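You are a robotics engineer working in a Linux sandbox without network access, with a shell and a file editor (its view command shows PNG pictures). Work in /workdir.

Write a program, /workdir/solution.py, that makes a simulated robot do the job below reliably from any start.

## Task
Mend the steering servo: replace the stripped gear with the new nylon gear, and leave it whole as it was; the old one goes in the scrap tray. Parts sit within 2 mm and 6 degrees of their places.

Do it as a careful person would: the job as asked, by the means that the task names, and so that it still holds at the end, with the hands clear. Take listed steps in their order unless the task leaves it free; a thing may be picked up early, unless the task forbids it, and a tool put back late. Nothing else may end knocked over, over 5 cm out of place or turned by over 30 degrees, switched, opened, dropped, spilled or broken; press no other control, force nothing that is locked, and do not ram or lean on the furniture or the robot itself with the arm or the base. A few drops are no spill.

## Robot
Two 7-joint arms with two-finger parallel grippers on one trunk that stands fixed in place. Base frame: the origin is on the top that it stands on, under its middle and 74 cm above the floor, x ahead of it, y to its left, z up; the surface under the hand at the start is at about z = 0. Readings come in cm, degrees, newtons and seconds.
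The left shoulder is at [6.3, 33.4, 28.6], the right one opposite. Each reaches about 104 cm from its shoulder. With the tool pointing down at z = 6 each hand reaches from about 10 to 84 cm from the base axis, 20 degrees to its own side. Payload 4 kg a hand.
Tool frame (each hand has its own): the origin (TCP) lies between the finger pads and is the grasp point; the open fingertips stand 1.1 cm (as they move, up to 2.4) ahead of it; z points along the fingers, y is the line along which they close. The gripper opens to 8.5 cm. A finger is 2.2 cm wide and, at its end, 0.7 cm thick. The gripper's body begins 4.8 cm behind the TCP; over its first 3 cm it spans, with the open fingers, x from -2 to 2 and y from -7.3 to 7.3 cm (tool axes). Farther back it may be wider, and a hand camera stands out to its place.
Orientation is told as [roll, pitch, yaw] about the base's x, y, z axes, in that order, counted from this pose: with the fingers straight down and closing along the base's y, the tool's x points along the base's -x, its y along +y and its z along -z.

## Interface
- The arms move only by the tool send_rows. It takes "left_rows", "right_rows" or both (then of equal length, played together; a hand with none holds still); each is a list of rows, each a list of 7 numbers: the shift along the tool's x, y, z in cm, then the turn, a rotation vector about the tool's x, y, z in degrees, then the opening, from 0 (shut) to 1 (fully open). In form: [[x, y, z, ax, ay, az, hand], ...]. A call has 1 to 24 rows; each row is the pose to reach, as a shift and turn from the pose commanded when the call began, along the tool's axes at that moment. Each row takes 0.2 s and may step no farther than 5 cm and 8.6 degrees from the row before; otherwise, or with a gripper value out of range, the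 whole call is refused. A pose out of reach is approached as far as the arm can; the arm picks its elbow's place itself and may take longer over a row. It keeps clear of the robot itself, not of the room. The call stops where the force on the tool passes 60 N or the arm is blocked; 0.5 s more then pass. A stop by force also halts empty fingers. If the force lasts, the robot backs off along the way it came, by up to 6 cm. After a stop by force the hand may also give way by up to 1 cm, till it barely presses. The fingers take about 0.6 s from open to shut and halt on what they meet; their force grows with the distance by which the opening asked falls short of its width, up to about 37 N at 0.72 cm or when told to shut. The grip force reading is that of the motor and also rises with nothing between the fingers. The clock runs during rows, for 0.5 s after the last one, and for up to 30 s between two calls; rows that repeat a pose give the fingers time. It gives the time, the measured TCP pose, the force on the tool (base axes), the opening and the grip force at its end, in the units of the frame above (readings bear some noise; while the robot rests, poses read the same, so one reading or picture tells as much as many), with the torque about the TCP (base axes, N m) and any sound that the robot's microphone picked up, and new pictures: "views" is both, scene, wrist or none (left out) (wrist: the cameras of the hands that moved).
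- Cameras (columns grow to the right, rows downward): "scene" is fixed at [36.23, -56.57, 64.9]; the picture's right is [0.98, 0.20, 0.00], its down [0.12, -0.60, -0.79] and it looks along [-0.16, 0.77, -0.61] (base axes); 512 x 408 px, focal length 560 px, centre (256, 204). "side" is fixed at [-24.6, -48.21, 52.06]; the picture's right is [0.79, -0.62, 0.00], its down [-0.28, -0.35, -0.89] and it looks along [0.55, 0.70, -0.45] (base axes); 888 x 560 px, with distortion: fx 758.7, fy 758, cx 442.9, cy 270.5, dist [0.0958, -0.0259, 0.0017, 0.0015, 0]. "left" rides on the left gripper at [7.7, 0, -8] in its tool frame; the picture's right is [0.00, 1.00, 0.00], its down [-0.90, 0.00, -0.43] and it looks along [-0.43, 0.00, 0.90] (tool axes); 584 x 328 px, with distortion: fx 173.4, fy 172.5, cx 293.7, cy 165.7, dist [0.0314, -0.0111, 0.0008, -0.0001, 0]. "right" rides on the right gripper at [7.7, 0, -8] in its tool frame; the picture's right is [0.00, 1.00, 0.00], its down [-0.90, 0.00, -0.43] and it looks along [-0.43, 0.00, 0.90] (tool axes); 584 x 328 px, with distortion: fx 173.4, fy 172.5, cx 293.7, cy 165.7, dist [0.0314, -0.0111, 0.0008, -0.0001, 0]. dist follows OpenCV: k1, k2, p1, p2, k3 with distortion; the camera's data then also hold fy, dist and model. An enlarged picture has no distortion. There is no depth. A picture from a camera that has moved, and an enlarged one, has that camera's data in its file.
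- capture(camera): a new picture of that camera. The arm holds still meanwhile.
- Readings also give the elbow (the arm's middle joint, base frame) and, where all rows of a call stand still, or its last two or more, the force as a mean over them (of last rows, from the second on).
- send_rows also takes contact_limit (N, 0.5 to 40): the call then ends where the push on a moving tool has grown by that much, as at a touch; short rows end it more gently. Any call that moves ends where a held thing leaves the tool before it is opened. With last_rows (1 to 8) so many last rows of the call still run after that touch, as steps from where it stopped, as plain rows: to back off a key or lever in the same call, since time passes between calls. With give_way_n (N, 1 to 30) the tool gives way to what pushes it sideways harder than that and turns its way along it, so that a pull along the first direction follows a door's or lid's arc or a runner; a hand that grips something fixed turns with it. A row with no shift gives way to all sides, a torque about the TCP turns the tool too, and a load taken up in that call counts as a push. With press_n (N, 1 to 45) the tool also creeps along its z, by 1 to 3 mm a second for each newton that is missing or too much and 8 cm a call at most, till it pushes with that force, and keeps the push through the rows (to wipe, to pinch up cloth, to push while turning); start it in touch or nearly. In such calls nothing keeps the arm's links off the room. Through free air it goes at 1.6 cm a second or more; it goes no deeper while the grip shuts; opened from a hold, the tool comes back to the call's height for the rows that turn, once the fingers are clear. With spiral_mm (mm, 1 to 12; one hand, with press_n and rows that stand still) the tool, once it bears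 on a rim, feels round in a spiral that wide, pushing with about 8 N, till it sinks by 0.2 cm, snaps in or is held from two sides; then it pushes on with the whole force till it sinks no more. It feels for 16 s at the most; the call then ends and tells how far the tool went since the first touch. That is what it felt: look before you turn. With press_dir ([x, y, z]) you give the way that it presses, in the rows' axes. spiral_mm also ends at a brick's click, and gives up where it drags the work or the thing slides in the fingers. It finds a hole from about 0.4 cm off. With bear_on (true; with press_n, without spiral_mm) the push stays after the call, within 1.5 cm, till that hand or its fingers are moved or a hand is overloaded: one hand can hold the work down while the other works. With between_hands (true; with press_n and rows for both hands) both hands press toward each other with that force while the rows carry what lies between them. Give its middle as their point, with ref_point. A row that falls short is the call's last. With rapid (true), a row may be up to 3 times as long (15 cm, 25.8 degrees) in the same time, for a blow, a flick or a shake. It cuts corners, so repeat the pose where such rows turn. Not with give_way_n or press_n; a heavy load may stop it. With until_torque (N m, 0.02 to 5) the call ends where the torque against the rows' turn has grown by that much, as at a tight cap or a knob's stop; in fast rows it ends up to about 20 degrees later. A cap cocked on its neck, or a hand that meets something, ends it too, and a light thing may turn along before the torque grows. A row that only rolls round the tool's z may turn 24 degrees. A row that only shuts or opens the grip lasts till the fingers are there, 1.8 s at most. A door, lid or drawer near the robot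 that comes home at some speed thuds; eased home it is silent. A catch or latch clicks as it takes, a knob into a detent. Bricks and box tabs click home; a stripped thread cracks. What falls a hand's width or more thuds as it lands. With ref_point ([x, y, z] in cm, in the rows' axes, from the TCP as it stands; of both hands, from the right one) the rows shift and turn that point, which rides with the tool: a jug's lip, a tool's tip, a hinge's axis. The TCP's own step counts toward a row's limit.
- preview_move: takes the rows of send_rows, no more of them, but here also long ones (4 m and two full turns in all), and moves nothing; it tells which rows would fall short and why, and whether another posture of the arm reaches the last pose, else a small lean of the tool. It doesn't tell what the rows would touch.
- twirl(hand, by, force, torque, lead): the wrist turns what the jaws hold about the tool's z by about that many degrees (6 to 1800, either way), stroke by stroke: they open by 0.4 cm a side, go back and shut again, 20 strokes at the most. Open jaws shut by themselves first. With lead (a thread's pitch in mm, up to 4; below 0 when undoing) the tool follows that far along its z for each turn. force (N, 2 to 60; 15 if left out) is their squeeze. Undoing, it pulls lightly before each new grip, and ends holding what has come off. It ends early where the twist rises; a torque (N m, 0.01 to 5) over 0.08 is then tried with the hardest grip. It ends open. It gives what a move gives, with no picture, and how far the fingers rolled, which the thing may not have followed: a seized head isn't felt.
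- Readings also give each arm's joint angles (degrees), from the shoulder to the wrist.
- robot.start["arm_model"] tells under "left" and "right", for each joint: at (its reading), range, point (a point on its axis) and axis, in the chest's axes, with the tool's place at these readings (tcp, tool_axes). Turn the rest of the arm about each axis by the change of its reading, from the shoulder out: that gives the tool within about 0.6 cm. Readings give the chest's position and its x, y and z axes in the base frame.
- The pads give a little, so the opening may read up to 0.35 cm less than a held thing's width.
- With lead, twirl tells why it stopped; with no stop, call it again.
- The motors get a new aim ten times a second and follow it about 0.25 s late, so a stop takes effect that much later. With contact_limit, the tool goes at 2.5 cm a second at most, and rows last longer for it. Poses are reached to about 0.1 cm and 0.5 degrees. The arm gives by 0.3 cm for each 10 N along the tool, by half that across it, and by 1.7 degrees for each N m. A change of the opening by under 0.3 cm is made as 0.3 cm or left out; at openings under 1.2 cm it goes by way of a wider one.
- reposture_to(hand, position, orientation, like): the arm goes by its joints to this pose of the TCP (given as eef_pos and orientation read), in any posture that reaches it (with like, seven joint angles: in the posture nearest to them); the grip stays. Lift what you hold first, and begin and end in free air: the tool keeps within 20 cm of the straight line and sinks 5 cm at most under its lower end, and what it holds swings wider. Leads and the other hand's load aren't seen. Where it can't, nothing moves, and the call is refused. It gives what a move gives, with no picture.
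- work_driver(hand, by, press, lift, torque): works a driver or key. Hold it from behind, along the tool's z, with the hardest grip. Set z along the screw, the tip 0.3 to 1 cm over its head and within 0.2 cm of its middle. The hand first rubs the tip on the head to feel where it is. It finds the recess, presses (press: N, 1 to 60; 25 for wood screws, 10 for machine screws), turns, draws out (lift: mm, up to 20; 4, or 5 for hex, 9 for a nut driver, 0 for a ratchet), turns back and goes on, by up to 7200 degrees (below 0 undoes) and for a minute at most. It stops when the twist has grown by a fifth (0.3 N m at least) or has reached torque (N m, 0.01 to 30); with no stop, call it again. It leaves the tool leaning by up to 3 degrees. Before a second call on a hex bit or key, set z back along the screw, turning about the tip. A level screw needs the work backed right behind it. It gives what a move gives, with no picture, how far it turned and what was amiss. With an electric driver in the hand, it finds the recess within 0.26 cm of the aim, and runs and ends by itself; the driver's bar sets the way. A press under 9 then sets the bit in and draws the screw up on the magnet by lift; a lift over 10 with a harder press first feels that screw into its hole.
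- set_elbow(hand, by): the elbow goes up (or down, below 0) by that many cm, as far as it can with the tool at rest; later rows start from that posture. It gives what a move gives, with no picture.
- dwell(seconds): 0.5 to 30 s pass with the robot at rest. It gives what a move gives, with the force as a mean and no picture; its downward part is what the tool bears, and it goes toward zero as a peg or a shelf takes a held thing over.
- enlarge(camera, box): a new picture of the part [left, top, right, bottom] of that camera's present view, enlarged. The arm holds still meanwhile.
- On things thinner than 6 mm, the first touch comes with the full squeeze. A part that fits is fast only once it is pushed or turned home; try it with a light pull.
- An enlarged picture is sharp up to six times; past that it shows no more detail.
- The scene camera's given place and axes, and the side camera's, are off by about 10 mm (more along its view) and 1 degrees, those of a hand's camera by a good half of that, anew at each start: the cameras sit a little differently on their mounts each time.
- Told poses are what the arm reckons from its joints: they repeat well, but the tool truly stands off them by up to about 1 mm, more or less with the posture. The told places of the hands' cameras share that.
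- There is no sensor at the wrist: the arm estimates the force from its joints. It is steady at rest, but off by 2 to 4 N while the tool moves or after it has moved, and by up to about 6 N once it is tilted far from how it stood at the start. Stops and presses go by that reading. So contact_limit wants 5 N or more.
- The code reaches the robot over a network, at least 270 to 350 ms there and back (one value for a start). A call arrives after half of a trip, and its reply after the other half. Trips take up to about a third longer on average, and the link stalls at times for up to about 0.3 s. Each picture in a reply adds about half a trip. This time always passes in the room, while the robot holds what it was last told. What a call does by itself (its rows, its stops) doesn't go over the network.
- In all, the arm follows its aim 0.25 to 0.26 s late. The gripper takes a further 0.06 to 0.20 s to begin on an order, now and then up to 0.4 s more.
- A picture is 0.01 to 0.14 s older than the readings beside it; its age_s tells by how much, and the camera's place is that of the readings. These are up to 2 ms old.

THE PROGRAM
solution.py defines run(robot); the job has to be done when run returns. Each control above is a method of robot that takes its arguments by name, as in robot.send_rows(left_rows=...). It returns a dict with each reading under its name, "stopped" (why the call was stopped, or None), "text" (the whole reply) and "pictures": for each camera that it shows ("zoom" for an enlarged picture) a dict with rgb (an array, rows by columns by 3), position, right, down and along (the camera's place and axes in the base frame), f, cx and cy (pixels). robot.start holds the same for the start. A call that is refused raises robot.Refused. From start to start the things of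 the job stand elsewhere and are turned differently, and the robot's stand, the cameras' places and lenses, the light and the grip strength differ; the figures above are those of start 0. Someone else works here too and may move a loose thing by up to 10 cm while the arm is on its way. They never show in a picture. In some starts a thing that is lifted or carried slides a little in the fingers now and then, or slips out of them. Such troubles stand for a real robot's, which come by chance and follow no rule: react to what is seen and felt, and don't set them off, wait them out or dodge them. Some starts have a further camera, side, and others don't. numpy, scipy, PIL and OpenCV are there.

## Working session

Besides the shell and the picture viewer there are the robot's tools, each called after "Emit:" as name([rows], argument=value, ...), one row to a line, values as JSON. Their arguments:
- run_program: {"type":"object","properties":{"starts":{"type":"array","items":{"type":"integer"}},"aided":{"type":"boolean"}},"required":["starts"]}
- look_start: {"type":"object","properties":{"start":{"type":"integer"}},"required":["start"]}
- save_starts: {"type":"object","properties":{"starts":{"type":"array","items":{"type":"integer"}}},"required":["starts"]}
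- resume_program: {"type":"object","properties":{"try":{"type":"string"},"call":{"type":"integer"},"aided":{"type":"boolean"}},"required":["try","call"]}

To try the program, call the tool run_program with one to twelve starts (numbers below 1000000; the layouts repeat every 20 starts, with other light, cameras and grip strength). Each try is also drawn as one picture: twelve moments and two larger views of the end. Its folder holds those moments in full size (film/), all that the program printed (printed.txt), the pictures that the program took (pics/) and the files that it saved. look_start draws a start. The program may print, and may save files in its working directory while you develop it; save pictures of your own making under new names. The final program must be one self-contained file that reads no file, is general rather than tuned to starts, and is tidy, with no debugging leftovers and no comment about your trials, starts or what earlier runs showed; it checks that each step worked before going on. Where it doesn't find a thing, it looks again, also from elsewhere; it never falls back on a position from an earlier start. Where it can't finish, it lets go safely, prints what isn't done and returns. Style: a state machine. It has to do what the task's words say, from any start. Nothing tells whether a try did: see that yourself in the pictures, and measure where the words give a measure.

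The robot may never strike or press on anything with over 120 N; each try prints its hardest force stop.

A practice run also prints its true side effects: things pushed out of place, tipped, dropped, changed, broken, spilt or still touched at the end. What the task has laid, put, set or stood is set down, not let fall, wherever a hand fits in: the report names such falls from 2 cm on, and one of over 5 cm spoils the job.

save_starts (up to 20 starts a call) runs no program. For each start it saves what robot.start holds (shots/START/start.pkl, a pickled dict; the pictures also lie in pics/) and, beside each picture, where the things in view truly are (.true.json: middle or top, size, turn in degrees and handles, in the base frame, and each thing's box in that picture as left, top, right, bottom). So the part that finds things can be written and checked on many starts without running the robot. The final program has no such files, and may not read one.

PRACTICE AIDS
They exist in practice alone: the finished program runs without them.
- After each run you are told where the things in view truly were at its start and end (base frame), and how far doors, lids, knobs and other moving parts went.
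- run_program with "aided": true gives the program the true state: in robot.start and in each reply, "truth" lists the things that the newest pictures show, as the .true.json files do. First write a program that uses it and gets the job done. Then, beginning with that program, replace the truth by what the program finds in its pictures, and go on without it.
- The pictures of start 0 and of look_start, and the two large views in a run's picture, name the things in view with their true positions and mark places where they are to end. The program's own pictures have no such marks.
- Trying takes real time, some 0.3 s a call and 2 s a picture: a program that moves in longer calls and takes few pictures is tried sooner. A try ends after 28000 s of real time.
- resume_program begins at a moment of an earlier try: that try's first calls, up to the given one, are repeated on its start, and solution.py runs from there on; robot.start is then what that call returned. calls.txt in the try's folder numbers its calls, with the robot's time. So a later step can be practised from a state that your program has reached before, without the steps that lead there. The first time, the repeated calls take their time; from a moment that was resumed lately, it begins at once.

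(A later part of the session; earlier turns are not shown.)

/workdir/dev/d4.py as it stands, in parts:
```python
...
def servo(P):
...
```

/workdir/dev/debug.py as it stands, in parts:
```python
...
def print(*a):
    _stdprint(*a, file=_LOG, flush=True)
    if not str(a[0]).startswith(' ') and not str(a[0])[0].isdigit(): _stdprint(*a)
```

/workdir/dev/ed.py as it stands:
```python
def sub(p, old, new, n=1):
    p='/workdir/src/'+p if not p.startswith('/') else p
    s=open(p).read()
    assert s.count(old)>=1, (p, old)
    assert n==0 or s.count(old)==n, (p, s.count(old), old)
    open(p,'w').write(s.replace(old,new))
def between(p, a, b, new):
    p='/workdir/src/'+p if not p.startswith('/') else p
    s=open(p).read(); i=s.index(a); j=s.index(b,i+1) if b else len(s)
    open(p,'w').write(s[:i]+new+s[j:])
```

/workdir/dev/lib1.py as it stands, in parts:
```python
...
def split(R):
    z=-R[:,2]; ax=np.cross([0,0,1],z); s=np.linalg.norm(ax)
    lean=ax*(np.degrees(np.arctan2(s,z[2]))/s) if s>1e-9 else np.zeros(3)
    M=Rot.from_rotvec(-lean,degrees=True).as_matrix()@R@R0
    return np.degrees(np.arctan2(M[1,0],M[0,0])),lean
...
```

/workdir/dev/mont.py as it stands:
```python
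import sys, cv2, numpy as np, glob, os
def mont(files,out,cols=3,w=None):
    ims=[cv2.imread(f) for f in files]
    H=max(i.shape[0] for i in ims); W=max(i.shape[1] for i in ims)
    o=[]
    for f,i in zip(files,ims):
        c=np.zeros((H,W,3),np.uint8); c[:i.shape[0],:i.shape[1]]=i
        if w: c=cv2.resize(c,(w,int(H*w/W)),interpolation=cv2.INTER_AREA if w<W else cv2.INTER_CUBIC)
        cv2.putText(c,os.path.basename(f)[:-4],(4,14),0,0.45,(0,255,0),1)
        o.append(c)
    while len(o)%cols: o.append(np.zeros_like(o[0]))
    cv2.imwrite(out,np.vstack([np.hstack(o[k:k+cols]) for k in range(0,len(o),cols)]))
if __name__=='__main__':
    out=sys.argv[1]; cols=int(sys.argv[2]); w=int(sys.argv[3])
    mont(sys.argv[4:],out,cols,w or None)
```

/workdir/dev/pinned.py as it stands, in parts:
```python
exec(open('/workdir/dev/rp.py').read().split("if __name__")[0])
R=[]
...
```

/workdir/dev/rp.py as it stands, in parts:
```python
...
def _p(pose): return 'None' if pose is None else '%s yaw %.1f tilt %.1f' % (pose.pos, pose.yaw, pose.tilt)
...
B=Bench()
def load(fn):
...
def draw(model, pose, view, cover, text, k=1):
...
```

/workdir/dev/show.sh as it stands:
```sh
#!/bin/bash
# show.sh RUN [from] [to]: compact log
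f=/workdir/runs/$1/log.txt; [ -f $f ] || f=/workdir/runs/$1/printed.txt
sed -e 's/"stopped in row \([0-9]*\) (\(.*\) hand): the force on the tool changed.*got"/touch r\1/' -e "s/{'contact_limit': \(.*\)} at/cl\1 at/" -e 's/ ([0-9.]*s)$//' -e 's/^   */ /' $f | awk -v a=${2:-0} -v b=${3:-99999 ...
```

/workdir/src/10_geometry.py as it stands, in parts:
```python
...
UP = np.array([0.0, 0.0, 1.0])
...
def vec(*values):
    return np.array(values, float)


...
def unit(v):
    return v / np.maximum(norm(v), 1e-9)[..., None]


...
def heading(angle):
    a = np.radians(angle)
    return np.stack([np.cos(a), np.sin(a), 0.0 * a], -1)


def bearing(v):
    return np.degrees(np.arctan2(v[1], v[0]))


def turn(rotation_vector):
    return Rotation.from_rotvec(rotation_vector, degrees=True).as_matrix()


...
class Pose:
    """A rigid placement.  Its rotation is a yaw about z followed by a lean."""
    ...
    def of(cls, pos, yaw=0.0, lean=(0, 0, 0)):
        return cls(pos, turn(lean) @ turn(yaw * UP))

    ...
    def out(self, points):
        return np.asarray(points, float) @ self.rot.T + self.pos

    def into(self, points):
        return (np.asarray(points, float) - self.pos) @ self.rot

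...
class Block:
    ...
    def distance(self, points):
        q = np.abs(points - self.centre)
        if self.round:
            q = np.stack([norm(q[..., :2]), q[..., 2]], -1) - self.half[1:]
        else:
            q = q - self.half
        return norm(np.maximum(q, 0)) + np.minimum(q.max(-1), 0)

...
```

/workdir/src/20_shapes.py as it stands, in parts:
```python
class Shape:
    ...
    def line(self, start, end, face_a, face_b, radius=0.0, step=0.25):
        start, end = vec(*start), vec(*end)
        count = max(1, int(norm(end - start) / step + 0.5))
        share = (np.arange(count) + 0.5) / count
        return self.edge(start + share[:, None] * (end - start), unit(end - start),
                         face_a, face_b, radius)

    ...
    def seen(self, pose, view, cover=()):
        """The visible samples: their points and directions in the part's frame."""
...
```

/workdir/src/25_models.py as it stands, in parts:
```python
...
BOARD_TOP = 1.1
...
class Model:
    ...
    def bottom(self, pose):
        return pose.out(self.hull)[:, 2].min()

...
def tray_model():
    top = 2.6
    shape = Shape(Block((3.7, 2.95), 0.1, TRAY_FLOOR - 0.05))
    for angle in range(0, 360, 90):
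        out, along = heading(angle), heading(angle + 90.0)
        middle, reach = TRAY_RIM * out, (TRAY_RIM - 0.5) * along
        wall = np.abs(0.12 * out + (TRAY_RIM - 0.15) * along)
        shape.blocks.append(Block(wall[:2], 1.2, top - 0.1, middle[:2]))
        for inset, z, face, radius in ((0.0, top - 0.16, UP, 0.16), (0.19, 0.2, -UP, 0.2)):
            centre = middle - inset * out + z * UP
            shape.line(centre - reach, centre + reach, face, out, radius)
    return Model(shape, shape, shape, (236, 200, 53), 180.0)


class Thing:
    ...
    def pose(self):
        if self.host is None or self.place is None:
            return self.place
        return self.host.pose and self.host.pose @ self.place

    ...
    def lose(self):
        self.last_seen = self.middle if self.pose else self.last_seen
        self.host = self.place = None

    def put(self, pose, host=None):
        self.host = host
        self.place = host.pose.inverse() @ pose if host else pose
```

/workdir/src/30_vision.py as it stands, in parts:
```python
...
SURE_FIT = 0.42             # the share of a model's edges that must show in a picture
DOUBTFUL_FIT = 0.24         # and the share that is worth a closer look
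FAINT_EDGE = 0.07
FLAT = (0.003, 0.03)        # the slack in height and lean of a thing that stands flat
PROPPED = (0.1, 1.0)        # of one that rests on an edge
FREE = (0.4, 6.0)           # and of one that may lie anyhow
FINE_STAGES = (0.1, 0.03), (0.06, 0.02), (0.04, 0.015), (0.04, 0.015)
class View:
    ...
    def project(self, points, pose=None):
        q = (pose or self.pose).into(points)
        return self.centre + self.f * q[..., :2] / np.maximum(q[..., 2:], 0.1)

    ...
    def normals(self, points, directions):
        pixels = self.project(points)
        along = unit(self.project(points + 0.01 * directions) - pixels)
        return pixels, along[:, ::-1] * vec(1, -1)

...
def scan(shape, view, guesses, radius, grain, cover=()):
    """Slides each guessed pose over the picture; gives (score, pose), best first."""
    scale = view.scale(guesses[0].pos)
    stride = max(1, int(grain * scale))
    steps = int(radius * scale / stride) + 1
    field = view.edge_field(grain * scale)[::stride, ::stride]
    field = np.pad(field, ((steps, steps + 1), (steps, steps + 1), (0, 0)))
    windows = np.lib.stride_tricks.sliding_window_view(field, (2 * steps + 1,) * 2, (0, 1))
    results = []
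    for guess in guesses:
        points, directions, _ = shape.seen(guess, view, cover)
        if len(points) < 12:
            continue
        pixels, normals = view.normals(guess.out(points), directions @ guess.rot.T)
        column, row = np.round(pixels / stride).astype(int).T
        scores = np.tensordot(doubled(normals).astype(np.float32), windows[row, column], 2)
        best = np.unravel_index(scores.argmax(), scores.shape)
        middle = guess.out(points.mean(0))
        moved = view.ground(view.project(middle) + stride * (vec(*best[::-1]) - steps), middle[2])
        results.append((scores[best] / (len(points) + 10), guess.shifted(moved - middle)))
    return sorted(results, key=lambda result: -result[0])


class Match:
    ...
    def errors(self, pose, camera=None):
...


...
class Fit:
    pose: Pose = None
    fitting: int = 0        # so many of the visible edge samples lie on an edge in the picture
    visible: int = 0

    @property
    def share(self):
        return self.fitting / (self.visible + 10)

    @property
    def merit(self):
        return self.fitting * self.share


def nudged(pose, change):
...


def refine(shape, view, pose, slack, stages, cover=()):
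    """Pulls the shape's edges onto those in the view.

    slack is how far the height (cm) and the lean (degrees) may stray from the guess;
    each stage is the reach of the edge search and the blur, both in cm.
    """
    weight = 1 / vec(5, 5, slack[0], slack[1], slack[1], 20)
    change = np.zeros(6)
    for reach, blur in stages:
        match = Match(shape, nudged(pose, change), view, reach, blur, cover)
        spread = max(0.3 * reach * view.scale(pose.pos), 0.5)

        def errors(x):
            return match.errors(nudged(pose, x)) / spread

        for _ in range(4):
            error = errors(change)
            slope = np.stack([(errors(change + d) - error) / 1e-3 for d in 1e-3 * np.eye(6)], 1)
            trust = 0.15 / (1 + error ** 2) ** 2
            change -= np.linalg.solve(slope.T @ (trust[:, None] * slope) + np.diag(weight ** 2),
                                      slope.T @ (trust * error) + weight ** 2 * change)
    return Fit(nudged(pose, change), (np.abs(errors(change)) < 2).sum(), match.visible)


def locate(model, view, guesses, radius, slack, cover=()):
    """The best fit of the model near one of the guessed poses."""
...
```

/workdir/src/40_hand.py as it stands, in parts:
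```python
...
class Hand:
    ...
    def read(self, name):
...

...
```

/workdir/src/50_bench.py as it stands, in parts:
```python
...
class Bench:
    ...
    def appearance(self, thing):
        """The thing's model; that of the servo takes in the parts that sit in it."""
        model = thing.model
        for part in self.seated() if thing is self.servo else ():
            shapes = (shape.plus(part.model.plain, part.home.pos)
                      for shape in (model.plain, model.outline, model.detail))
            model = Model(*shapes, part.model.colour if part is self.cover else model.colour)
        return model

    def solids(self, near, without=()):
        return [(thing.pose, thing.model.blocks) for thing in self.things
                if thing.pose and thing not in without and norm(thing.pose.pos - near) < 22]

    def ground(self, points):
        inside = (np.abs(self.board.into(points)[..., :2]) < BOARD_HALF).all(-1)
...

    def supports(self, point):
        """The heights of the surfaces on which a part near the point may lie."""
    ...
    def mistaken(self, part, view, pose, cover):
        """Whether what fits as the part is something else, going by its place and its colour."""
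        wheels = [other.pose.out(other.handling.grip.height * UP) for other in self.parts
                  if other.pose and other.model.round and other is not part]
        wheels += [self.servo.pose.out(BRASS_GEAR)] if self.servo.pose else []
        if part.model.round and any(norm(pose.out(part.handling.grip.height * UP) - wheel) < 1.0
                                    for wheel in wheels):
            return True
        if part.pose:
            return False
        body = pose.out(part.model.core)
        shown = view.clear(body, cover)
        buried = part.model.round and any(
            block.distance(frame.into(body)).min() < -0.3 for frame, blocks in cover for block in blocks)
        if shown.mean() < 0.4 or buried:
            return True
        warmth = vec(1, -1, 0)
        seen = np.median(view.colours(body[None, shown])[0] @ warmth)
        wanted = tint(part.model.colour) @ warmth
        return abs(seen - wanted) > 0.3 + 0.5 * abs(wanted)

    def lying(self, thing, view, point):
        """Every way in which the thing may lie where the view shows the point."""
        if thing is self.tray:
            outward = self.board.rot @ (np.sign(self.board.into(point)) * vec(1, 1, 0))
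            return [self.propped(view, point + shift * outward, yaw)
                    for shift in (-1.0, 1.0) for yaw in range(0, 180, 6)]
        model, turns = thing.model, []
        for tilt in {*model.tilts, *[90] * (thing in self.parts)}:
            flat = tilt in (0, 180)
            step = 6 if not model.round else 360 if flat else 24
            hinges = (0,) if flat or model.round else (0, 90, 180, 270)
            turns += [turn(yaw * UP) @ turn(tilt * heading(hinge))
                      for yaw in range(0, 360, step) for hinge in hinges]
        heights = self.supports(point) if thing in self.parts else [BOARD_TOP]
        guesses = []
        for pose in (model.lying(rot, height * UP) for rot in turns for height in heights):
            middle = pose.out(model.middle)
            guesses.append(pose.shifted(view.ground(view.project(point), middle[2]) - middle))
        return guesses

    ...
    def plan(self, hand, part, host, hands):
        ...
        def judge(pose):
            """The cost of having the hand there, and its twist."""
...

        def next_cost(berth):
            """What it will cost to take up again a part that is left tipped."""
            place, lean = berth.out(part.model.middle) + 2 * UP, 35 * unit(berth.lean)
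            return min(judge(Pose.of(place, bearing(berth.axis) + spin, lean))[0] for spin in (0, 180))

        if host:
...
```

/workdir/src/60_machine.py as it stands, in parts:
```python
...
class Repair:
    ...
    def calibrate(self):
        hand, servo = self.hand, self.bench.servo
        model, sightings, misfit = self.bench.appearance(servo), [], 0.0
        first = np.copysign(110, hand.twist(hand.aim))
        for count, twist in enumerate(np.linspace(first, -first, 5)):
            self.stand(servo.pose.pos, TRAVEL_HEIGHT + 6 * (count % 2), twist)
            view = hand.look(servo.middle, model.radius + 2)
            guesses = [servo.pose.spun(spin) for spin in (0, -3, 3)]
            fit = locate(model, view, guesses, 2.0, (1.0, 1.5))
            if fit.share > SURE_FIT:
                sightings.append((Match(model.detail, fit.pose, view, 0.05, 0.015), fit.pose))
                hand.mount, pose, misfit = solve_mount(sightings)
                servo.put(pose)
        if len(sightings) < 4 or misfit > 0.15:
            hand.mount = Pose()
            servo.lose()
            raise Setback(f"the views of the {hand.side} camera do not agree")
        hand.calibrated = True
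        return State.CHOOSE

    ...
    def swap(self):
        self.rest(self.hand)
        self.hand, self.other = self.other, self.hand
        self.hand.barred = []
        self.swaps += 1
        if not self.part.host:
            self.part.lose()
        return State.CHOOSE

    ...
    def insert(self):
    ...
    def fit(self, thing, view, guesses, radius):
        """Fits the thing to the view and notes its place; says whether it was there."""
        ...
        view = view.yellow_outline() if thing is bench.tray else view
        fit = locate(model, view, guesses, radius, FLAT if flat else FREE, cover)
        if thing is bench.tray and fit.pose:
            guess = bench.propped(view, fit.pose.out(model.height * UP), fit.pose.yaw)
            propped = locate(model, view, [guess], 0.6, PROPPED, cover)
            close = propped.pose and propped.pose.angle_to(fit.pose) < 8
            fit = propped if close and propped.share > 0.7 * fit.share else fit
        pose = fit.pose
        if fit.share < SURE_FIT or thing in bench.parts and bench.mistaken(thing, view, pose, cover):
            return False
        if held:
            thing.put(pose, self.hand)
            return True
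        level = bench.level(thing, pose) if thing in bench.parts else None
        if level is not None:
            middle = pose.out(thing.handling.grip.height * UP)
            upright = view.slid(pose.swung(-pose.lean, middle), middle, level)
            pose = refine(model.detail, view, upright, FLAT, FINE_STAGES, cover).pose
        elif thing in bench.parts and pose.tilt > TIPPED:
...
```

```bash
cd /workdir && dev/show.sh 026_start120 | grep -A40 "DROP" | cut -c1-330; grep -h TRUE runs/026_start120/log.txt | head -2 | tr ';' '\n' | grep cover; python dev/mont.py /tmp/m.png 2 584 runs/026_start120/L019.jpg runs/026_start120/L020.jpg runs/026_start120/L021.jpg runs/026_start120/L022.jpg
```

```text
DROP ('gear cover', None)
 137.3 CARRY right gear cover -> None
CARRY: the gear cover left the fingers
 137.3 RECOVER right gear cover -> None
 TRUE steering servo [27.2, 9.8, 4.2] -100.0 0; brass gear [27.5, 11.4, 6.0] -100.0 0; nylon gear [23.6, -11.6, 1.9] -4.0 0; output gear [27.0, 8.1, 7.2] -100.0 3; gear cover [29.5, 9.9, 6.6] -123.0 51; blue servo horn [
 137.3 SEARCH right gear cover -> None
 L018 n=360 share 0.50 [28.53 13.22  2.71] yaw 171.3 tilt 89.8
 L019 n=1080 share 0.63 [31.1   7.94  2.86] yaw -116.4 tilt 85.6
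 151.7 PLAN right gear cover -> None
 grasp [30.08  8.66  3.48] yaw -30.6 tilt 14.6 berth [29.44 21.86  2.85] yaw -130.0 tilt 90.0 goal [28.48 22.66  3.14] yaw -40.0 tilt 9.6 lift 0.0
 151.7 APPROACH right gear cover -> None
 L020 n=1 share 0.50 [31.47  7.83  3.1 ] yaw -110.9 tilt 85.2
 162.3 PLAN right gear cover -> None
 grasp [30.37  8.35  3.46] yaw -24.6 tilt 14.4 berth [29.44 21.86  2.85] yaw -130.0 tilt 90.0 goal [28.48 22.66  3.14] yaw -40.0 tilt 9.1 lift 0.0
 162.3 APPROACH right gear cover -> None
 L021 n=1 share 0.51 [31.49  8.07  3.07] yaw -113.1 tilt 83.8
 send  at [30.62  8.66  7.55] err [0.19 0.12 0.24] F [2.9 0.1 6. ] w 8.57 
 send  at [30.61  8.7   7.51] err [0.18 0.16 0.2 ] F [5.2 1.5 9.4] w 8.61 
APPROACH: the right hand did not get where it was sent
 170.3 RECOVER right gear cover -> None
 TRUE steering servo [27.2, 9.8, 4.1] -100.0 0; brass gear [27.5, 11.4, 5.9] -100.0 0; nylon gear [23.6, -11.6, 1.9] -4.0 0; output gear [27.0, 8.1, 7.0] -100.0 2; gear cover [29.6, 9.9, 6.5] -118.0 60; blue servo horn [
 176.1 PLAN right gear cover -> None
 176.1 SWAP right gear cover -> None
 6.3 CALIBRATE left gear cover -> None
 L022 n=3 share 0.47 [26.65 10.01  1.77] yaw -99.9 tilt 0.4
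 mount [ 0.   -0.29  0.61] [-0.36 -0.05 -0.02] [26.8  10.04  1.1 ] yaw -100.1 tilt 0.0 misfit 0.001
 L023 n=3 share 0.41 [26.81  9.62  1.2 ] yaw -100.0 tilt 0.4
 L024 n=3 share 0.40 [27.05  9.53  0.86] yaw -100.2 tilt 0.9
 L025 n=3 share 0.39 [27.56  9.7   1.24] yaw -100.0 tilt 1.6
 L026 n=3 share 0.34 [27.66  9.98  0.94] yaw -99.2 tilt 0.3
CALIBRATE: the views of the left camera do not agree
 221.4 RECOVER left gear cover -> None
 TRUE steering servo [27.2, 9.8, 4.2] -100.0 0; brass gear [27.5, 11.4, 6.0] -100.0 0; nylon gear [23.6, -11.6, 1.9] -4.0 0; output gear [27.0, 8.1, 7.2] -100.0 2; gear cover [29.6, 9.8, 6.6] -117.0 61; blue servo horn [
 221.4 SEARCH left servo -> None
 L027 n=60 share 0.28 [27.32 10.01  1.29] yaw -113.5 tilt 1.8
 L028 n=60 share 0.29 [27.75  9.73  1.04] yaw -99.6 tilt 5.3
 L029 n=60 share 0.18 [ 5.   40.48  1.2 ] yaw -105.2 tilt 3.8
 unreachable [42.83 -1.77 20.  ] yaw -133.3 tilt 0.0
 L030 n=60 share 0.19 [40.75 -2.44  1.18] yaw 95.4 tilt 2.9
 L031 n=60 share 0.20 [29.16  6.55  1.26] yaw 171.0 tilt 4.4
 unreachable [-1.25  0.1  20.  ] yaw 148.4 tilt 0.0
 gear cover [29.5, 9.9, 6.6] -123.0 51
 gear cover [29.6, 9.9, 6.5] -118.0 60
```

View /tmp/m.png

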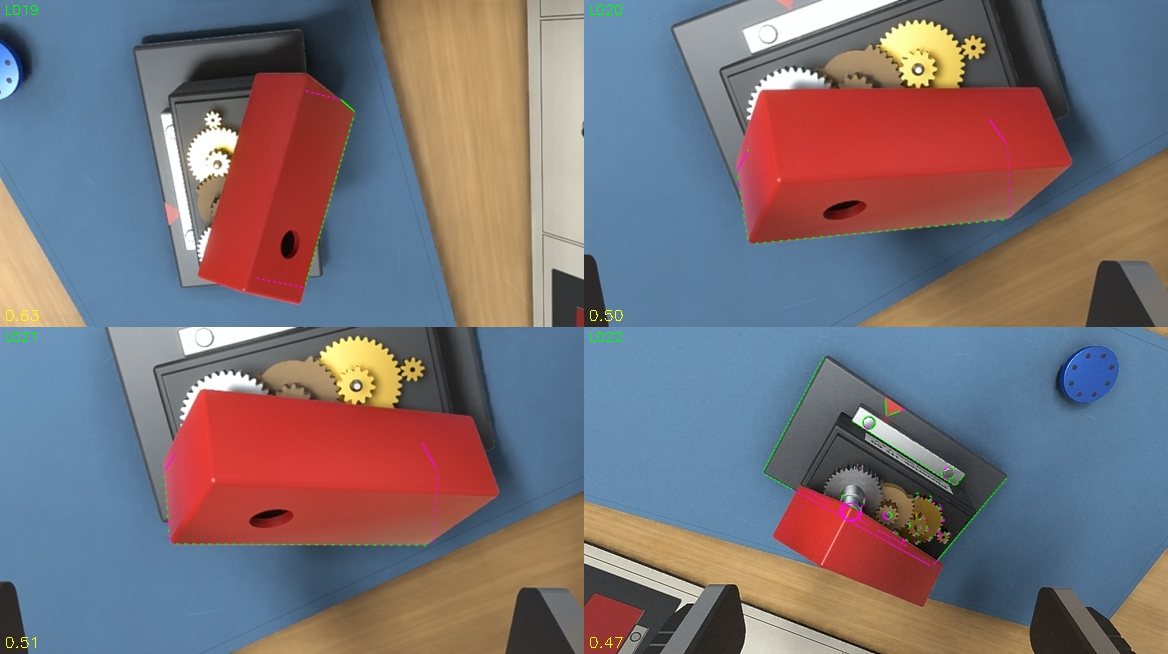

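```bash
cd /workdir && cp -r src dev/src_before_pinned && cat > /tmp/e.py <<'EOF'
import sys; sys.path.insert(0,'/workdir/dev')
from ed import *
V,Bn,M='src/30_vision.py','src/50_bench.py','src/60_machine.py'
sub(V,'''    visible: int = 0

''','''    visible: int = 0
    pinning: float = 0.0    # and so many of them hold it in its weakest direction

''')
sub(V,'''    return Fit(nudged(pose, change), (np.abs(errors(change)) < 2).sum(), match.visible)
''','''    normals = match.normals[np.abs(errors(change)) < 2]
    pinning = np.linalg.eigvalsh(normals.T @ normals)[0]
    return Fit(nudged(pose, change), len(normals), match.visible, pinning)
''')
EOF
python /tmp/e.py; cat dev/ed.py; cat > dev/pin2.py <<'EOF'
exec(open('/workdir/dev/rp.py').read().split("if __name__")[0])
R={}
for fn in [f for p in sys.argv[1:] for f in sorted(glob.glob('/workdir/runs/%s*/L*.pkl'%p))]:
    d=pickle.load(open(fn,'rb'))
    if d['name'] not in ('scrap tray','peg','servo') or d['share']<0.42: continue
    d=load(fn); f=refine(d['model'].detail,d['view'],d['result'],FLAT,FINE_STAGES[-1:],d['cover'])
    R.setdefault(d['name'],[]).append((round(f.pinning,1),round(d['share'],2),fn[14:-4]))
for k,v in R.items(): print(k,len(v),sorted(v)[:8])
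EOF
python dev/pin2.py 023_ 024_ 026_
```

```text
def sub(p, old, new, n=1):
    p='/workdir/src/'+p if not p.startswith('/') else p
    s=open(p).read()
    assert s.count(old)>=1, (p, old)
    assert n==0 or s.count(old)==n, (p, s.count(old), old)
    open(p,'w').write(s.replace(old,new))
def between(p, a, b, new):
    p='/workdir/src/'+p if not p.startswith('/') else p
    s=open(p).read(); i=s.index(a); j=s.index(b,i+1) if b else len(s)
    open(p,'w').write(s[:i]+new+s[j:])Traceback (most recent call last):
  File "/tmp/e.py", line 4, in <module>
    sub(V,'''    visible: int = 0
    ~~~^^^^^^^^^^^^^^^^^^^^^^^^^^
    
    
    ...<2 lines>...
    
    
    ''')
    ^^^^
  File "/workdir/dev/ed.py", line 3, in sub
    s=open(p).read()
      ~~~~^^^
FileNotFoundError: [Errno 2] No such file or directory: '/workdir/src/src/30_vision.py'
Traceback (most recent call last):
  File "/workdir/dev/pin2.py", line 7, in <module>
    R.setdefault(d['name'],[]).append((round(f.pinning,1),round(d['share'],2),fn[14:-4]))
                                             ^^^^^^^^^
AttributeError: 'Fit' object has no attribute 'pinning'
```

```bash
cd /workdir && sed -i "s#'src/#'#g" /tmp/e.py && python /tmp/e.py && python dev/pin2.py 023_ 024_ 026_
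```

```text
servo 661 [(np.float64(27.8), np.float64(0.51), '024_start124/L042'), (np.float64(32.9), np.float64(0.56), '024_start124/L046'), (np.float64(35.6), np.float64(0.65), '023_start108/L044'), (np.float64(37.1), np.float64(0.6), '026_start131/L041'), (np.float64(37.7), np.float64(0.59), '026_start121/L041'), (np.float64(38.0), np.float64(0.51), '026_start131/L050'), (np.float64(38.2), np.float64(0.55), '024_start126/L039'), (np.float64(38.6), np.float64(0.56), '024_start121/L041')]
scrap tray 256 [(np.float64(0.0), np.float64(0.45), '023_start108/L071'), (np.float64(0.0), np.float64(0.66), '023_start108/L070'), (np.float64(-0.0), np.float64(0.68), '026_start119/L070'), (np.float64(0.0), np.float64(0.68), '026_start119/L071'), (np.float64(2.1), np.float64(0.58), '023_start113/L007'), (np.float64(3.1), np.float64(0.61), '026_start123/L040'), (np.float64(3.2), np.float64(0.82), '026_start123/L039'), (np.float64(5.8), np.float64(0.81), '023_start118/L007')]
peg 63 [(np.float64(17.6), np.float64(0.73), '023_start112/L009'), (np.float64(19.5), np.float64(0.77), '024_start124/L009'), (np.float64(20.6), np.float64(0.79), '024_start120/L009'), (np.float64(20.9), np.float64(0.78), '026_start120/L009'), (np.float64(20.9), np.float64(0.79), '026_start123/L009'), (np.float64(21.0), np.float64(0.8), '024_start130/L009'), (np.float64(21.4), np.float64(0.77), '024_start128/L009'), (np.float64(21.4), np.float64(0.78), '026_start124/L009')]
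```

```bash
cd /workdir && python dev/mont.py /tmp/m.png 3 480 runs/023_start108/L070.jpg runs/026_start119/L070.jpg runs/023_start113/L007.jpg runs/026_start123/L039.jpg runs/026_start123/L040.jpg runs/023_start118/L007.jpg; grep -h -B1 -A3 "L070" runs/023_start108/log.txt runs/026_start119/log.txt | cut -c1-150;  grep -h -A2 "L007" runs/023_start113/log.txt runs/023_start118/log.txt| cut -c1-150; grep -h -B1 -A2 "L039" runs/026_start123/log.txt | cut -c1-150
```

```text
 409.5 INSPECT right None -> None
      L070 n=30 share 0.66 [33.93  5.96  1.21] yaw 98.4 tilt 1.7 (0.3s)
      L071 n=1 share 0.45 [33.9   5.95  1.1 ] yaw 98.4 tilt 0.0 (0.1s)
      L072 n=1 share 0.68 [33.07  6.5   1.49] yaw 38.8 tilt 0.4 (0.2s)
         stripped gear in scrap tray: [0.67 0.76 0.29] yaw -59.6 tilt 1.7 
--
 436.3 APPROACH right servo horn -> None
      L070 n=60 share 0.68 [27.36 -1.62  1.1 ] yaw 173.7 tilt 0.0 (0.3s)
      L071 n=1 share 0.68 [27.36 -1.62  1.1 ] yaw 173.7 tilt 0.0 (0.1s)
      L072 n=1 share 0.29 [26.73  2.12  2.25] yaw 158.0 tilt 84.5 (0.7s)
      L073 n=94 share 0.43 [27.64  0.59  2.6 ] yaw -178.9 tilt 82.6 (1.2s)
      L007 n=30 share 0.58 [ 16.31 -15.96   1.3 ] yaw 154.0 tilt 1.2 (0.2s)
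      L008 n=1 share 0.50 [ 16.76 -15.2    0.81] yaw 153.2 tilt 8.7 (0.1s)
  53.9 SEARCH right peg -> None
--
      L007 n=30 share 0.81 [ 13.16 -12.61   0.44] yaw 19.1 tilt 7.7 (0.2s)
      L008 n=1 share 0.75 [ 13.24 -12.79   0.79] yaw 19.0 tilt 8.7 (0.1s)
  57.2 SEARCH right peg -> None
 263.2 CARRY right stripped gear -> scrap tray
      L039 n=60 share 0.82 [35.31  7.    1.26] yaw 30.7 tilt 3.5 (0.3s)
      L040 n=1 share 0.61 [35.3   6.95  1.19] yaw 30.2 tilt 0.2 (0.1s)
      L041 n=1 share 0.60 [35.01  7.3  11.59] yaw 31.1 tilt 37.2 (0.2s)
```

View /tmp/m.png

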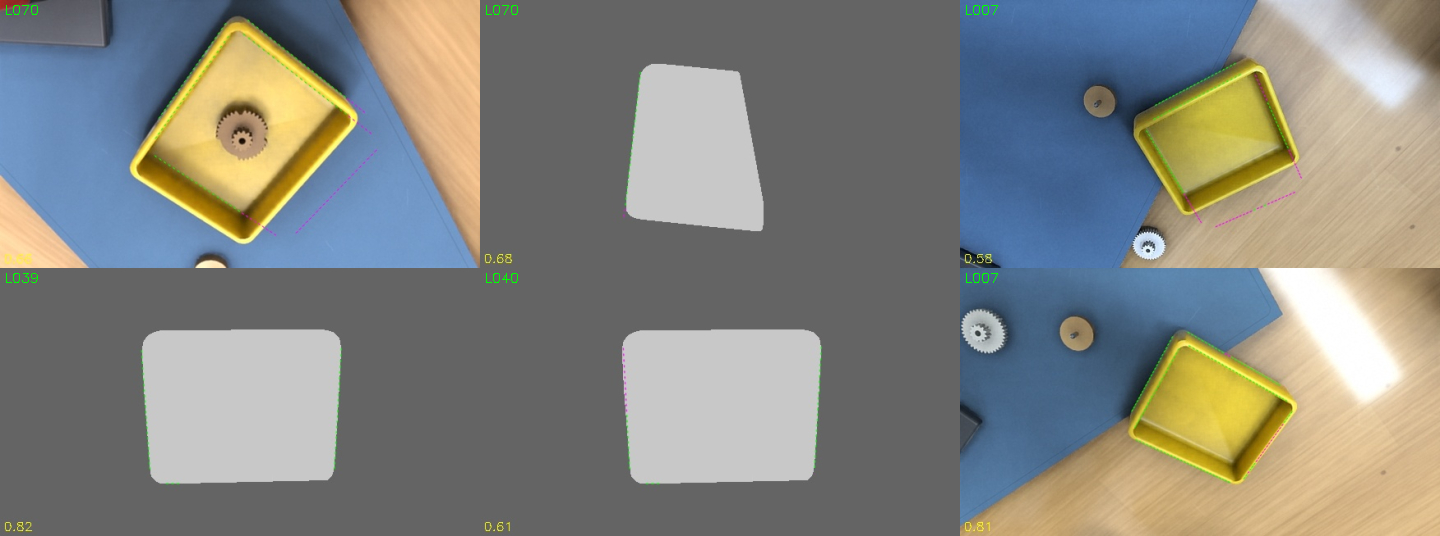

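```bash
cd /workdir && cat > /tmp/t.py <<'EOF'
exec(open('/workdir/dev/rp.py').read().split("if __name__")[0])
ims=[]
for fn in ('runs/026_start119/L070.pkl','runs/026_start123/L039.pkl'):
    d=load(fn); m=d['model']; v=d['view']; pose=d['result']
    print(fn,_p(pose),'cam',v.pose.pos,pose.into(v.pose.pos),len(m.detail.samples))
    for name,c,vc in (('all',d['cover'],v.cover),('nocover',(),v.cover),('none',(),())):
        v.cover=vc; p,_,i=m.detail.seen(pose,v,c); print(name,len(p))
    for f,b in d['cover']: print('  cover',_p(f),len(b))
    ims.append(draw(m,pose,v,(),'x'))
cv2.imwrite('/tmp/m.png',np.hstack(ims)[...,::-1])
EOF
python /tmp/t.py
```

```text
runs/026_start119/L070.pkl [27.36 -1.62  1.1 ] yaw 173.7 tilt 0.0 cam [32.74 -0.98 26.39] [-5.28 -1.23 25.29] 208
all 27
nocover 27
none 81
  cover [31.45 14.36  1.1 ] yaw -137.2 tilt 0.0 6
  cover [19.9   2.05  1.1 ] yaw 0.0 tilt 0.0 2
  cover [30.72 -0.68  2.29] yaw 74.3 tilt 83.7 2
  cover [31.59 14.51  5.18] yaw -137.4 tilt 0.0 1
  cover [30.15 13.21  5.5 ] yaw -133.8 tilt 0.0 3
  cover [27.8  -2.53  1.5 ] yaw -156.3 tilt 0.1 3
  cover [31.45 14.41  5.5 ] yaw -2.1 tilt 0.0 3
runs/026_start123/L039.pkl [35.31  7.    1.26] yaw 30.7 tilt 3.5 cam [32.25 10.66 23.03] [ 0.14  5.65 21.55] 208
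all 49
nocover 64
none 75
  cover [27.19 -4.26  1.1 ] yaw -136.9 tilt 0.0 6
  cover [16.85 -5.7   1.1 ] yaw 0.0 tilt 0.0 2
  cover [32.17 16.43  1.1 ] yaw -129.8 tilt 0.0 2
  cover [26.4   5.39  1.1 ] yaw 159.6 tilt 0.0 1
  cover [16.8  -5.72  1.6 ] yaw -116.5 tilt 0.0 3
  cover [35.04  7.33 11.53] yaw 33.7 tilt 33.8 3
  cover [20.55  4.12  1.1 ] yaw -2.8 tilt 0.0 3
```

```bash
cd /workdir && cat > /tmp/e.py <<'EOF'
import sys; sys.path.insert(0,'/workdir/dev')
from ed import *
sub('25_models.py',"shape.line(centre - reach, centre + reach, face, out, radius)","shape.line(centre - reach, centre + reach, face, out - 0.13 * UP, radius)")
EOF
python /tmp/e.py; cat > /tmp/t.py <<'EOF'
exec(open('/workdir/dev/rp.py').read().split("if __name__")[0])
R=[]
for fn in sorted(glob.glob('/workdir/runs/026*/L*.pkl')):
    d=pickle.load(open(fn,'rb'))
    if d['name']!='scrap tray' or len(d['guesses'])==1: continue
    d=load(fn); f=locate(d['model'],d['view'],d['guesses'],d['radius'],d['slack'],d['cover'])
    R.append((round(float(f.pinning),1),fn[14:-4],'was %.2f now %.2f vis %d'%(d['share'],f.share,f.visible),_p(d['result']),_p(f.pose)))
for r in sorted(R): print(*r)
EOF
python /tmp/t.py
```

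```text
12.0 026_start119/L070 was 0.68 now 0.76 vis 36 [27.36 -1.62  1.1 ] yaw 173.7 tilt 0.0 [27.76 -2.4   1.14] yaw 83.7 tilt 0.9
29.4 026_start131/L031 was 0.77 now 0.77 vis 104 [27.09 -4.95  1.01] yaw 38.6 tilt 2.7 [27.09 -4.95  1.01] yaw 38.6 tilt 2.7
30.4 026_start122/L033 was 0.78 now 0.78 vis 104 [22.98 -3.35  1.08] yaw 17.1 tilt 4.1 [22.98 -3.35  1.08] yaw 17.1 tilt 4.1
30.4 026_start128/L035 was 0.77 now 0.78 vis 104 [33.14  6.48  0.92] yaw 8.8 tilt 4.3 [33.1   6.49  0.96] yaw -171.5 tilt 4.8
30.5 026_start128/L031 was 0.77 now 0.77 vis 104 [33.12  6.46  0.96] yaw 8.7 tilt 4.0 [33.12  6.46  0.96] yaw 8.7 tilt 4.0
32.1 026_start123/L039 was 0.82 now 0.86 vis 78 [35.31  7.    1.26] yaw 30.7 tilt 3.5 [35.26  7.    1.29] yaw 30.4 tilt 1.4
32.6 026_start131/L035 was 0.80 now 0.80 vis 104 [27.14 -4.91  1.06] yaw 39.3 tilt 3.3 [27.14 -4.91  1.06] yaw 39.3 tilt 3.3
36.7 026_start123/L007 was 0.75 now 0.83 vis 104 [35.23  6.81  1.16] yaw 30.5 tilt 4.2 [35.43  6.81  1.27] yaw 29.8 tilt 2.7
39.8 026_start131/L007 was 0.91 now 0.86 vis 104 [27.11 -4.96  0.9 ] yaw 39.0 tilt 2.8 [27.12 -4.95  1.08] yaw 38.8 tilt 3.0
39.9 026_start128/L069 was 0.86 now 0.86 vis 104 [33.12  6.63  1.09] yaw 8.3 tilt 1.4 [33.12  6.63  1.09] yaw 8.3 tilt 1.4
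41.5 026_start122/L029 was 0.84 now 0.84 vis 104 [22.94 -3.38  1.1 ] yaw 16.9 tilt 3.5 [22.94 -3.38  1.1 ] yaw 16.9 tilt 3.5
42.4 026_start131/L080 was 0.88 now 0.88 vis 104 [27.35 -5.16  1.12] yaw 39.2 tilt 0.9 [27.35 -5.16  1.12] yaw 39.2 tilt 0.9
42.7 026_start123/L043 was 0.81 now 0.87 vis 98 [35.37  6.98  1.18] yaw 30.7 tilt 3.7 [35.29  6.98  1.26] yaw 30.4 tilt 0.7
43.2 026_start124/L035 was 0.77 now 0.77 vis 104 [ 23.96 -14.97   1.06] yaw 87.7 tilt 0.7 [ 23.96 -14.97   1.06] yaw 87.7 tilt 0.7
43.5 026_start127/L072 was 0.88 now 0.86 vis 104 [22.31  4.42  1.18] yaw 65.7 tilt 1.4 [22.37  4.45  1.28] yaw 65.9 tilt 1.2
44.4 026_start124/L100 was 0.81 now 0.81 vis 104 [ 23.9  -14.95   1.09] yaw 87.5 tilt 1.9 [ 23.9  -14.95   1.09] yaw 87.5 tilt 1.9
44.5 026_start119/L038 was 0.85 now 0.85 vis 104 [27.87 -2.52  1.21] yaw 83.2 tilt 0.8 [27.87 -2.52  1.21] yaw 83.2 tilt 0.8
44.6 026_start122/L066 was 0.88 now 0.90 vis 104 [23.09 -3.3   1.24] yaw 18.2 tilt 1.7 [23.08 -3.26  1.27] yaw 17.4 tilt 1.4
44.6 026_start128/L007 was 0.82 now 0.89 vis 104 [33.07  6.53  1.06] yaw 8.3 tilt 2.9 [33.24  6.42  1.35] yaw 7.7 tilt 2.0
44.7 026_start121/L036 was 0.89 now 0.89 vis 104 [7.17 7.98 1.11] yaw 125.0 tilt 3.4 [7.17 7.98 1.11] yaw 125.0 tilt 3.4
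44.7 026_start122/L007 was 0.91 now 0.90 vis 104 [22.98 -3.46  1.11] yaw 18.2 tilt 2.5 [22.98 -3.46  1.11] yaw 18.2 tilt 2.5
44.8 026_start119/L007 was 0.84 now 0.89 vis 104 [27.78 -2.56  1.1 ] yaw 83.7 tilt 0.2 [27.81 -2.62  1.24] yaw 83.6 tilt 0.3
45.1 026_start124/L007 was 0.89 now 0.90 vis 104 [ 23.84 -15.09   1.29] yaw 87.7 tilt 1.1 [ 23.84 -15.09   1.29] yaw 87.6 tilt 1.0
45.4 026_start120/L007 was 0.89 now 0.89 vis 104 [14.6  -2.92  0.89] yaw 164.1 tilt 11.7 [14.6  -2.92  0.89] yaw 164.1 tilt 11.7
45.4 026_start125/L083 was 0.87 now 0.87 vis 104 [22.88 -4.09  1.13] yaw 114.2 tilt 1.0 [22.88 -4.09  1.13] yaw 114.2 tilt 1.0
45.5 026_start119/L034 was 0.86 now 0.86 vis 104 [27.84 -2.51  1.2 ] yaw 83.2 tilt 1.0 [27.84 -2.51  1.2 ] yaw 83.2 tilt 1.0
45.5 026_start121/L007 was 0.88 now 0.91 vis 104 [7.25 7.98 1.09] yaw 124.9 tilt 3.7 [7.26 7.95 1.15] yaw 125.4 tilt 5.7
45.5 026_start124/L031 was 0.83 now 0.83 vis 104 [ 23.93 -15.     1.09] yaw 87.4 tilt 1.5 [ 23.93 -15.     1.09] yaw 87.4 tilt 1.5
45.5 026_start125/L031 was 0.85 now 0.85 vis 104 [22.91 -4.07  1.13] yaw 114.2 tilt 0.3 [22.91 -4.07  1.13] yaw 114.2 tilt 0.3
45.5 026_start125/L035 was 0.86 now 0.86 vis 104 [22.88 -4.07  1.1 ] yaw 114.3 tilt 0.8 [22.88 -4.07  1.1 ] yaw 114.3 tilt 0.8
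45.5 026_start127/L031 was 0.91 now 0.91 vis 104 [22.12  4.4   1.24] yaw 65.4 tilt 1.1 [22.12  4.4   1.24] yaw 65.4 tilt 1.1
45.5 026_start127/L035 was 0.91 now 0.91 vis 104 [22.11  4.42  1.24] yaw 65.8 tilt 1.3 [22.11  4.42  1.24] yaw 65.8 tilt 1.3
45.6 026_start119/L031 was 0.86 now 0.86 vis 104 [27.83 -2.51  1.19] yaw 83.5 tilt 0.5 [27.83 -2.51  1.19] yaw 83.5 tilt 0.5
45.7 026_start121/L032 was 0.90 now 0.90 vis 104 [7.19 7.98 1.09] yaw 125.0 tilt 3.4 [7.19 7.98 1.09] yaw 125.0 tilt 3.4
45.7 026_start127/L007 was 0.89 now 0.89 vis 104 [22.2   4.35  1.19] yaw 65.9 tilt 1.4 [22.2   4.35  1.19] yaw 65.9 tilt 1.3
46.0 026_start123/L074 was 0.91 now 0.91 vis 104 [35.41  6.88  1.08] yaw 30.2 tilt 0.7 [35.4   6.87  1.06] yaw 30.3 tilt 0.3
46.0 026_start125/L007 was 0.86 now 0.89 vis 104 [23.01 -4.12  1.33] yaw 113.9 tilt 1.0 [23.   -4.12  1.32] yaw 113.9 tilt 0.7
```

```bash
cd /workdir && cat > /tmp/e.py <<'EOF'
import sys; sys.path.insert(0,'/workdir/dev')
from ed import *
V,Bn,M='30_vision.py','50_bench.py','60_machine.py'
sub(V,'''FAINT_EDGE = 0.07
''','''PINNED = 6                  # so many edge samples must hold a fit in every direction
FAINT_EDGE = 0.07
''')
sub(M,'''        if fit.share < SURE_FIT or thing in bench.parts and bench.mistaken(thing, view, pose, cover):
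            return False
''','''        if fit.share < SURE_FIT or fit.pinning < PINNED * (1 if thing.pose else 2):
            return False
        if thing in bench.parts and bench.mistaken(thing, view, pose, cover):
            return False
''')
sub(M,'''        if not self.part.host:
            self.part.lose()
''','''        if self.part.host not in (self.bench.servo, self.bench.peg):
            self.part.lose()
''')
sub(M,'''            fit = locate(model, view, guesses, 2.0, (1.0, 1.5))
            if fit.share > SURE_FIT:
''','''            fit = locate(model, view, guesses, 2.0, (1.0, 1.5))
            if fit.share > (SURE_FIT + DOUBTFUL_FIT) / 2:
''')
sub(Bn,'''        buried = part.model.round and any(
            block.distance(frame.into(body)).min() < -0.3 for frame, blocks in cover for block in blocks)
''','''        buried = any(block.distance(frame.into(body)).min() < -0.1 - 0.15 * part.model.radius
                     for frame, blocks in cover for block in blocks)
''')
between(Bn,'''        model, turns = thing.model, []
''','''        guesses = []
''','''        model = thing.model
        heights = self.supports(point) if thing in self.parts else [BOARD_TOP]
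        leans = [(tilt, 0, 0) for tilt in {*model.tilts, *[90] * (thing in self.parts)}]
        if thing is self.cover:
            leans += [(-90, 0, 0), (0, 90, 0), (0, -90, 0)]
            askew = [tilt * heading(hinge) for tilt in (25, 55, 125, 155) for hinge in (0, 90, 180, 270)]
            leans += askew * (heights[-1] > BOARD_TOP)
        turns = []
        for lean in leans:
            step = 6 if not model.round else 360 if lean[0] in (0, 180) else 24
            turns += [turn(yaw * UP) @ turn(lean) for yaw in range(0, 360, step)]
''')
sub(Bn,'''            place, lean = berth.out(part.model.middle) + 2 * UP, 35 * unit(berth.lean)
            return min(judge(Pose.of(place, bearing(berth.axis) + spin, lean))[0] for spin in (0, 180))
''','''            place, lean = berth.out(part.model.middle) + 2 * UP, 40 * unit(berth.lean)
            poses = [Pose.of(place, bearing(berth.axis) + spin, lean) for spin in (0, 180)]
            return sum(min(judge(pose)[0], 40) for pose in poses) / 2
''')
EOF
python /tmp/e.py; cat > /tmp/t.py <<'EOF'
exec(open('/workdir/dev/rp.py').read().split("if __name__")[0])
ims=[]
for fn in ('L019','L020','L021'):
    d=load('runs/026_start120/%s.pkl'%fn); v=d['view']
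    B.board=Pose.of((26,5,0),-100); B.servo.put(Pose.of((27.2,9.8,1.1),-100)); B.cover.lose()
    pt=v.ground(v.project(vec(29.5,9.9,6.6)),2.6) if fn=='L019' else vec(29.5,9.9,6.6)
    t=time.time(); G=B.lying(B.cover,v,pt); f=locate(d['model'],v,G,2.5,FREE,d['cover'])
    print(pt,B.supports(pt),len(G),'%.2f'%f.share,f.pinning,_p(f.pose),f.pose.out(d['model'].middle),time.time()-t, B.mistaken(B.cover,v,f.pose,d['cover']), B.mistaken(B.cover,v,d['result'],d['cover']))
    ims.append(draw(d['model'],f.pose,v,d['cover'],'%.2f'%f.share))
cv2.imwrite('/tmp/m.png',np.hstack(ims)[...,::-1])
EOF
python /tmp/t.py
```

```text
Traceback (most recent call last):
  File "/tmp/t.py", line 7, in <module>
    t=time.time(); G=B.lying(B.cover,v,pt); f=locate(d['model'],v,G,2.5,FREE,d['cover'])
                     ~~~~~~~^^^^^^^^^^^^^^
  File "<string>", line 1123, in lying
TypeError: can't multiply sequence by non-int of type 'numpy.bool'
```

```bash
cd /workdir && python - <<'EOF'
import sys; sys.path.insert(0,'/workdir/dev')
from ed import *
sub('50_bench.py',"leans += askew * (heights[-1] > BOARD_TOP)","leans += askew if heights[-1] > BOARD_TOP else []")
EOF
python /tmp/t.py
```

```text
[28.95  8.6   2.6 ] [np.float64(1.1), np.float64(2.0), np.float64(5.2), np.float64(5.5)] 5280 0.54 12.228246458322749 [29.07  7.44  1.19] yaw -119.9 tilt 2.3 [29.09  7.48  2.39] 10.296573162078857 True False
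[29.5  9.9  6.6] [np.float64(1.1), np.float64(2.0), np.float64(5.2), np.float64(5.5)] 5280 0.62 11.834230330584735 [30.23 10.51  2.49] yaw -114.8 tilt 55.2 [29.34 10.93  3.18] 9.359725713729858 True False
[29.5  9.9  6.6] [np.float64(1.1), np.float64(2.0), np.float64(5.2), np.float64(5.5)] 5280 0.51 6.9421517150204455 [31.68  7.96  2.85] yaw -114.9 tilt 88.3 [30.57  8.42  2.89] 9.602675199508667 False False
```

```bash
cd /workdir && python - <<'EOF'
import sys; sys.path.insert(0,'/workdir/dev')
from ed import *
sub('50_bench.py','''        buried = any(block.distance(frame.into(body)).min() < -0.1 - 0.15 * part.model.radius
                     for frame, blocks in cover for block in blocks)
''','''        hull = pose.out(part.model.hull)
        buried = any(block.distance(frame.into(hull)).min() < -0.55
                     for frame, blocks in cover for block in blocks)
''')
sub('30_vision.py',"scores[best] / (len(points) + 10)","scores[best] / np.sqrt(len(points) + 10)")
EOF
python /tmp/t.py
```

```text
[28.95  8.6   2.6 ] [np.float64(1.1), np.float64(2.0), np.float64(5.2), np.float64(5.5)] 5280 0.48 1.9558168299014613 [30.09 10.93  5.98] yaw -32.6 tilt 86.9 [31.12 10.3   6.04] 9.736957550048828 False True
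[29.5  9.9  6.6] [np.float64(1.1), np.float64(2.0), np.float64(5.2), np.float64(5.5)] 5280 0.34 12.094508590505063 [29.06 10.3   8.51] yaw -122.5 tilt 158.8 [29.45 10.09  7.38] 8.851458072662354 False True
[29.5  9.9  6.6] [np.float64(1.1), np.float64(2.0), np.float64(5.2), np.float64(5.5)] 5280 0.34 11.374517342458523 [29.44 10.56  4.84] yaw -124.7 tilt 123.3 [30.33 10.08  4.18] 8.933230876922607 True True
```

```bash
cd /workdir && cat > /tmp/t2.py <<'EOF'
exec(open('/workdir/dev/rp.py').read().split("if __name__")[0])
ims=[]
for fn in ('L019','L020','L021'):
    d=load('runs/026_start120/%s.pkl'%fn); v=d['view']; m=d['model']
    G=[]
    for yaw in range(-135,-105,5):
        for h in range(0,360,15):
            rot=turn(yaw*UP)@turn(51*heading(h)); G.append(Pose(vec(29.5,9.9,6.6)-rot@m.middle,rot))
    f=locate(m,v,G,0.5,FREE,d['cover'])
    print('%.2f'%f.share,f.visible,f.pinning,_p(f.pose),f.pose.out(m.middle),'x axis',f.pose.rot[:,0],'y',f.pose.rot[:,1],'bottom',m.bottom(f.pose))
    ims.append(draw(d['model'],f.pose,v,d['cover'],'%.2f'%f.share))
cv2.imwrite('/tmp/m.png',np.hstack(ims)[...,::-1])
EOF
python /tmp/t2.py
```

```text
0.87 130 49.44242687674961 [28.72 10.02  5.78] yaw -134.7 tilt 51.2 [29.65  9.86  6.53] x axis [-0.5  -0.75  0.44] y [ 0.41 -0.65 -0.64] bottom 2.9917161588519767
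0.82 130 35.330544611101466 [28.69  9.97  5.87] yaw -135.2 tilt 51.0 [29.61  9.82  6.63] x axis [-0.5  -0.74  0.45] y [ 0.41 -0.66 -0.63] bottom 3.0538319192981835
0.86 130 34.83772198745754 [28.7  10.01  5.89] yaw -134.9 tilt 50.7 [29.62  9.86  6.65] x axis [-0.49 -0.74  0.45] y [ 0.41 -0.66 -0.63] bottom 3.08205178133589
```

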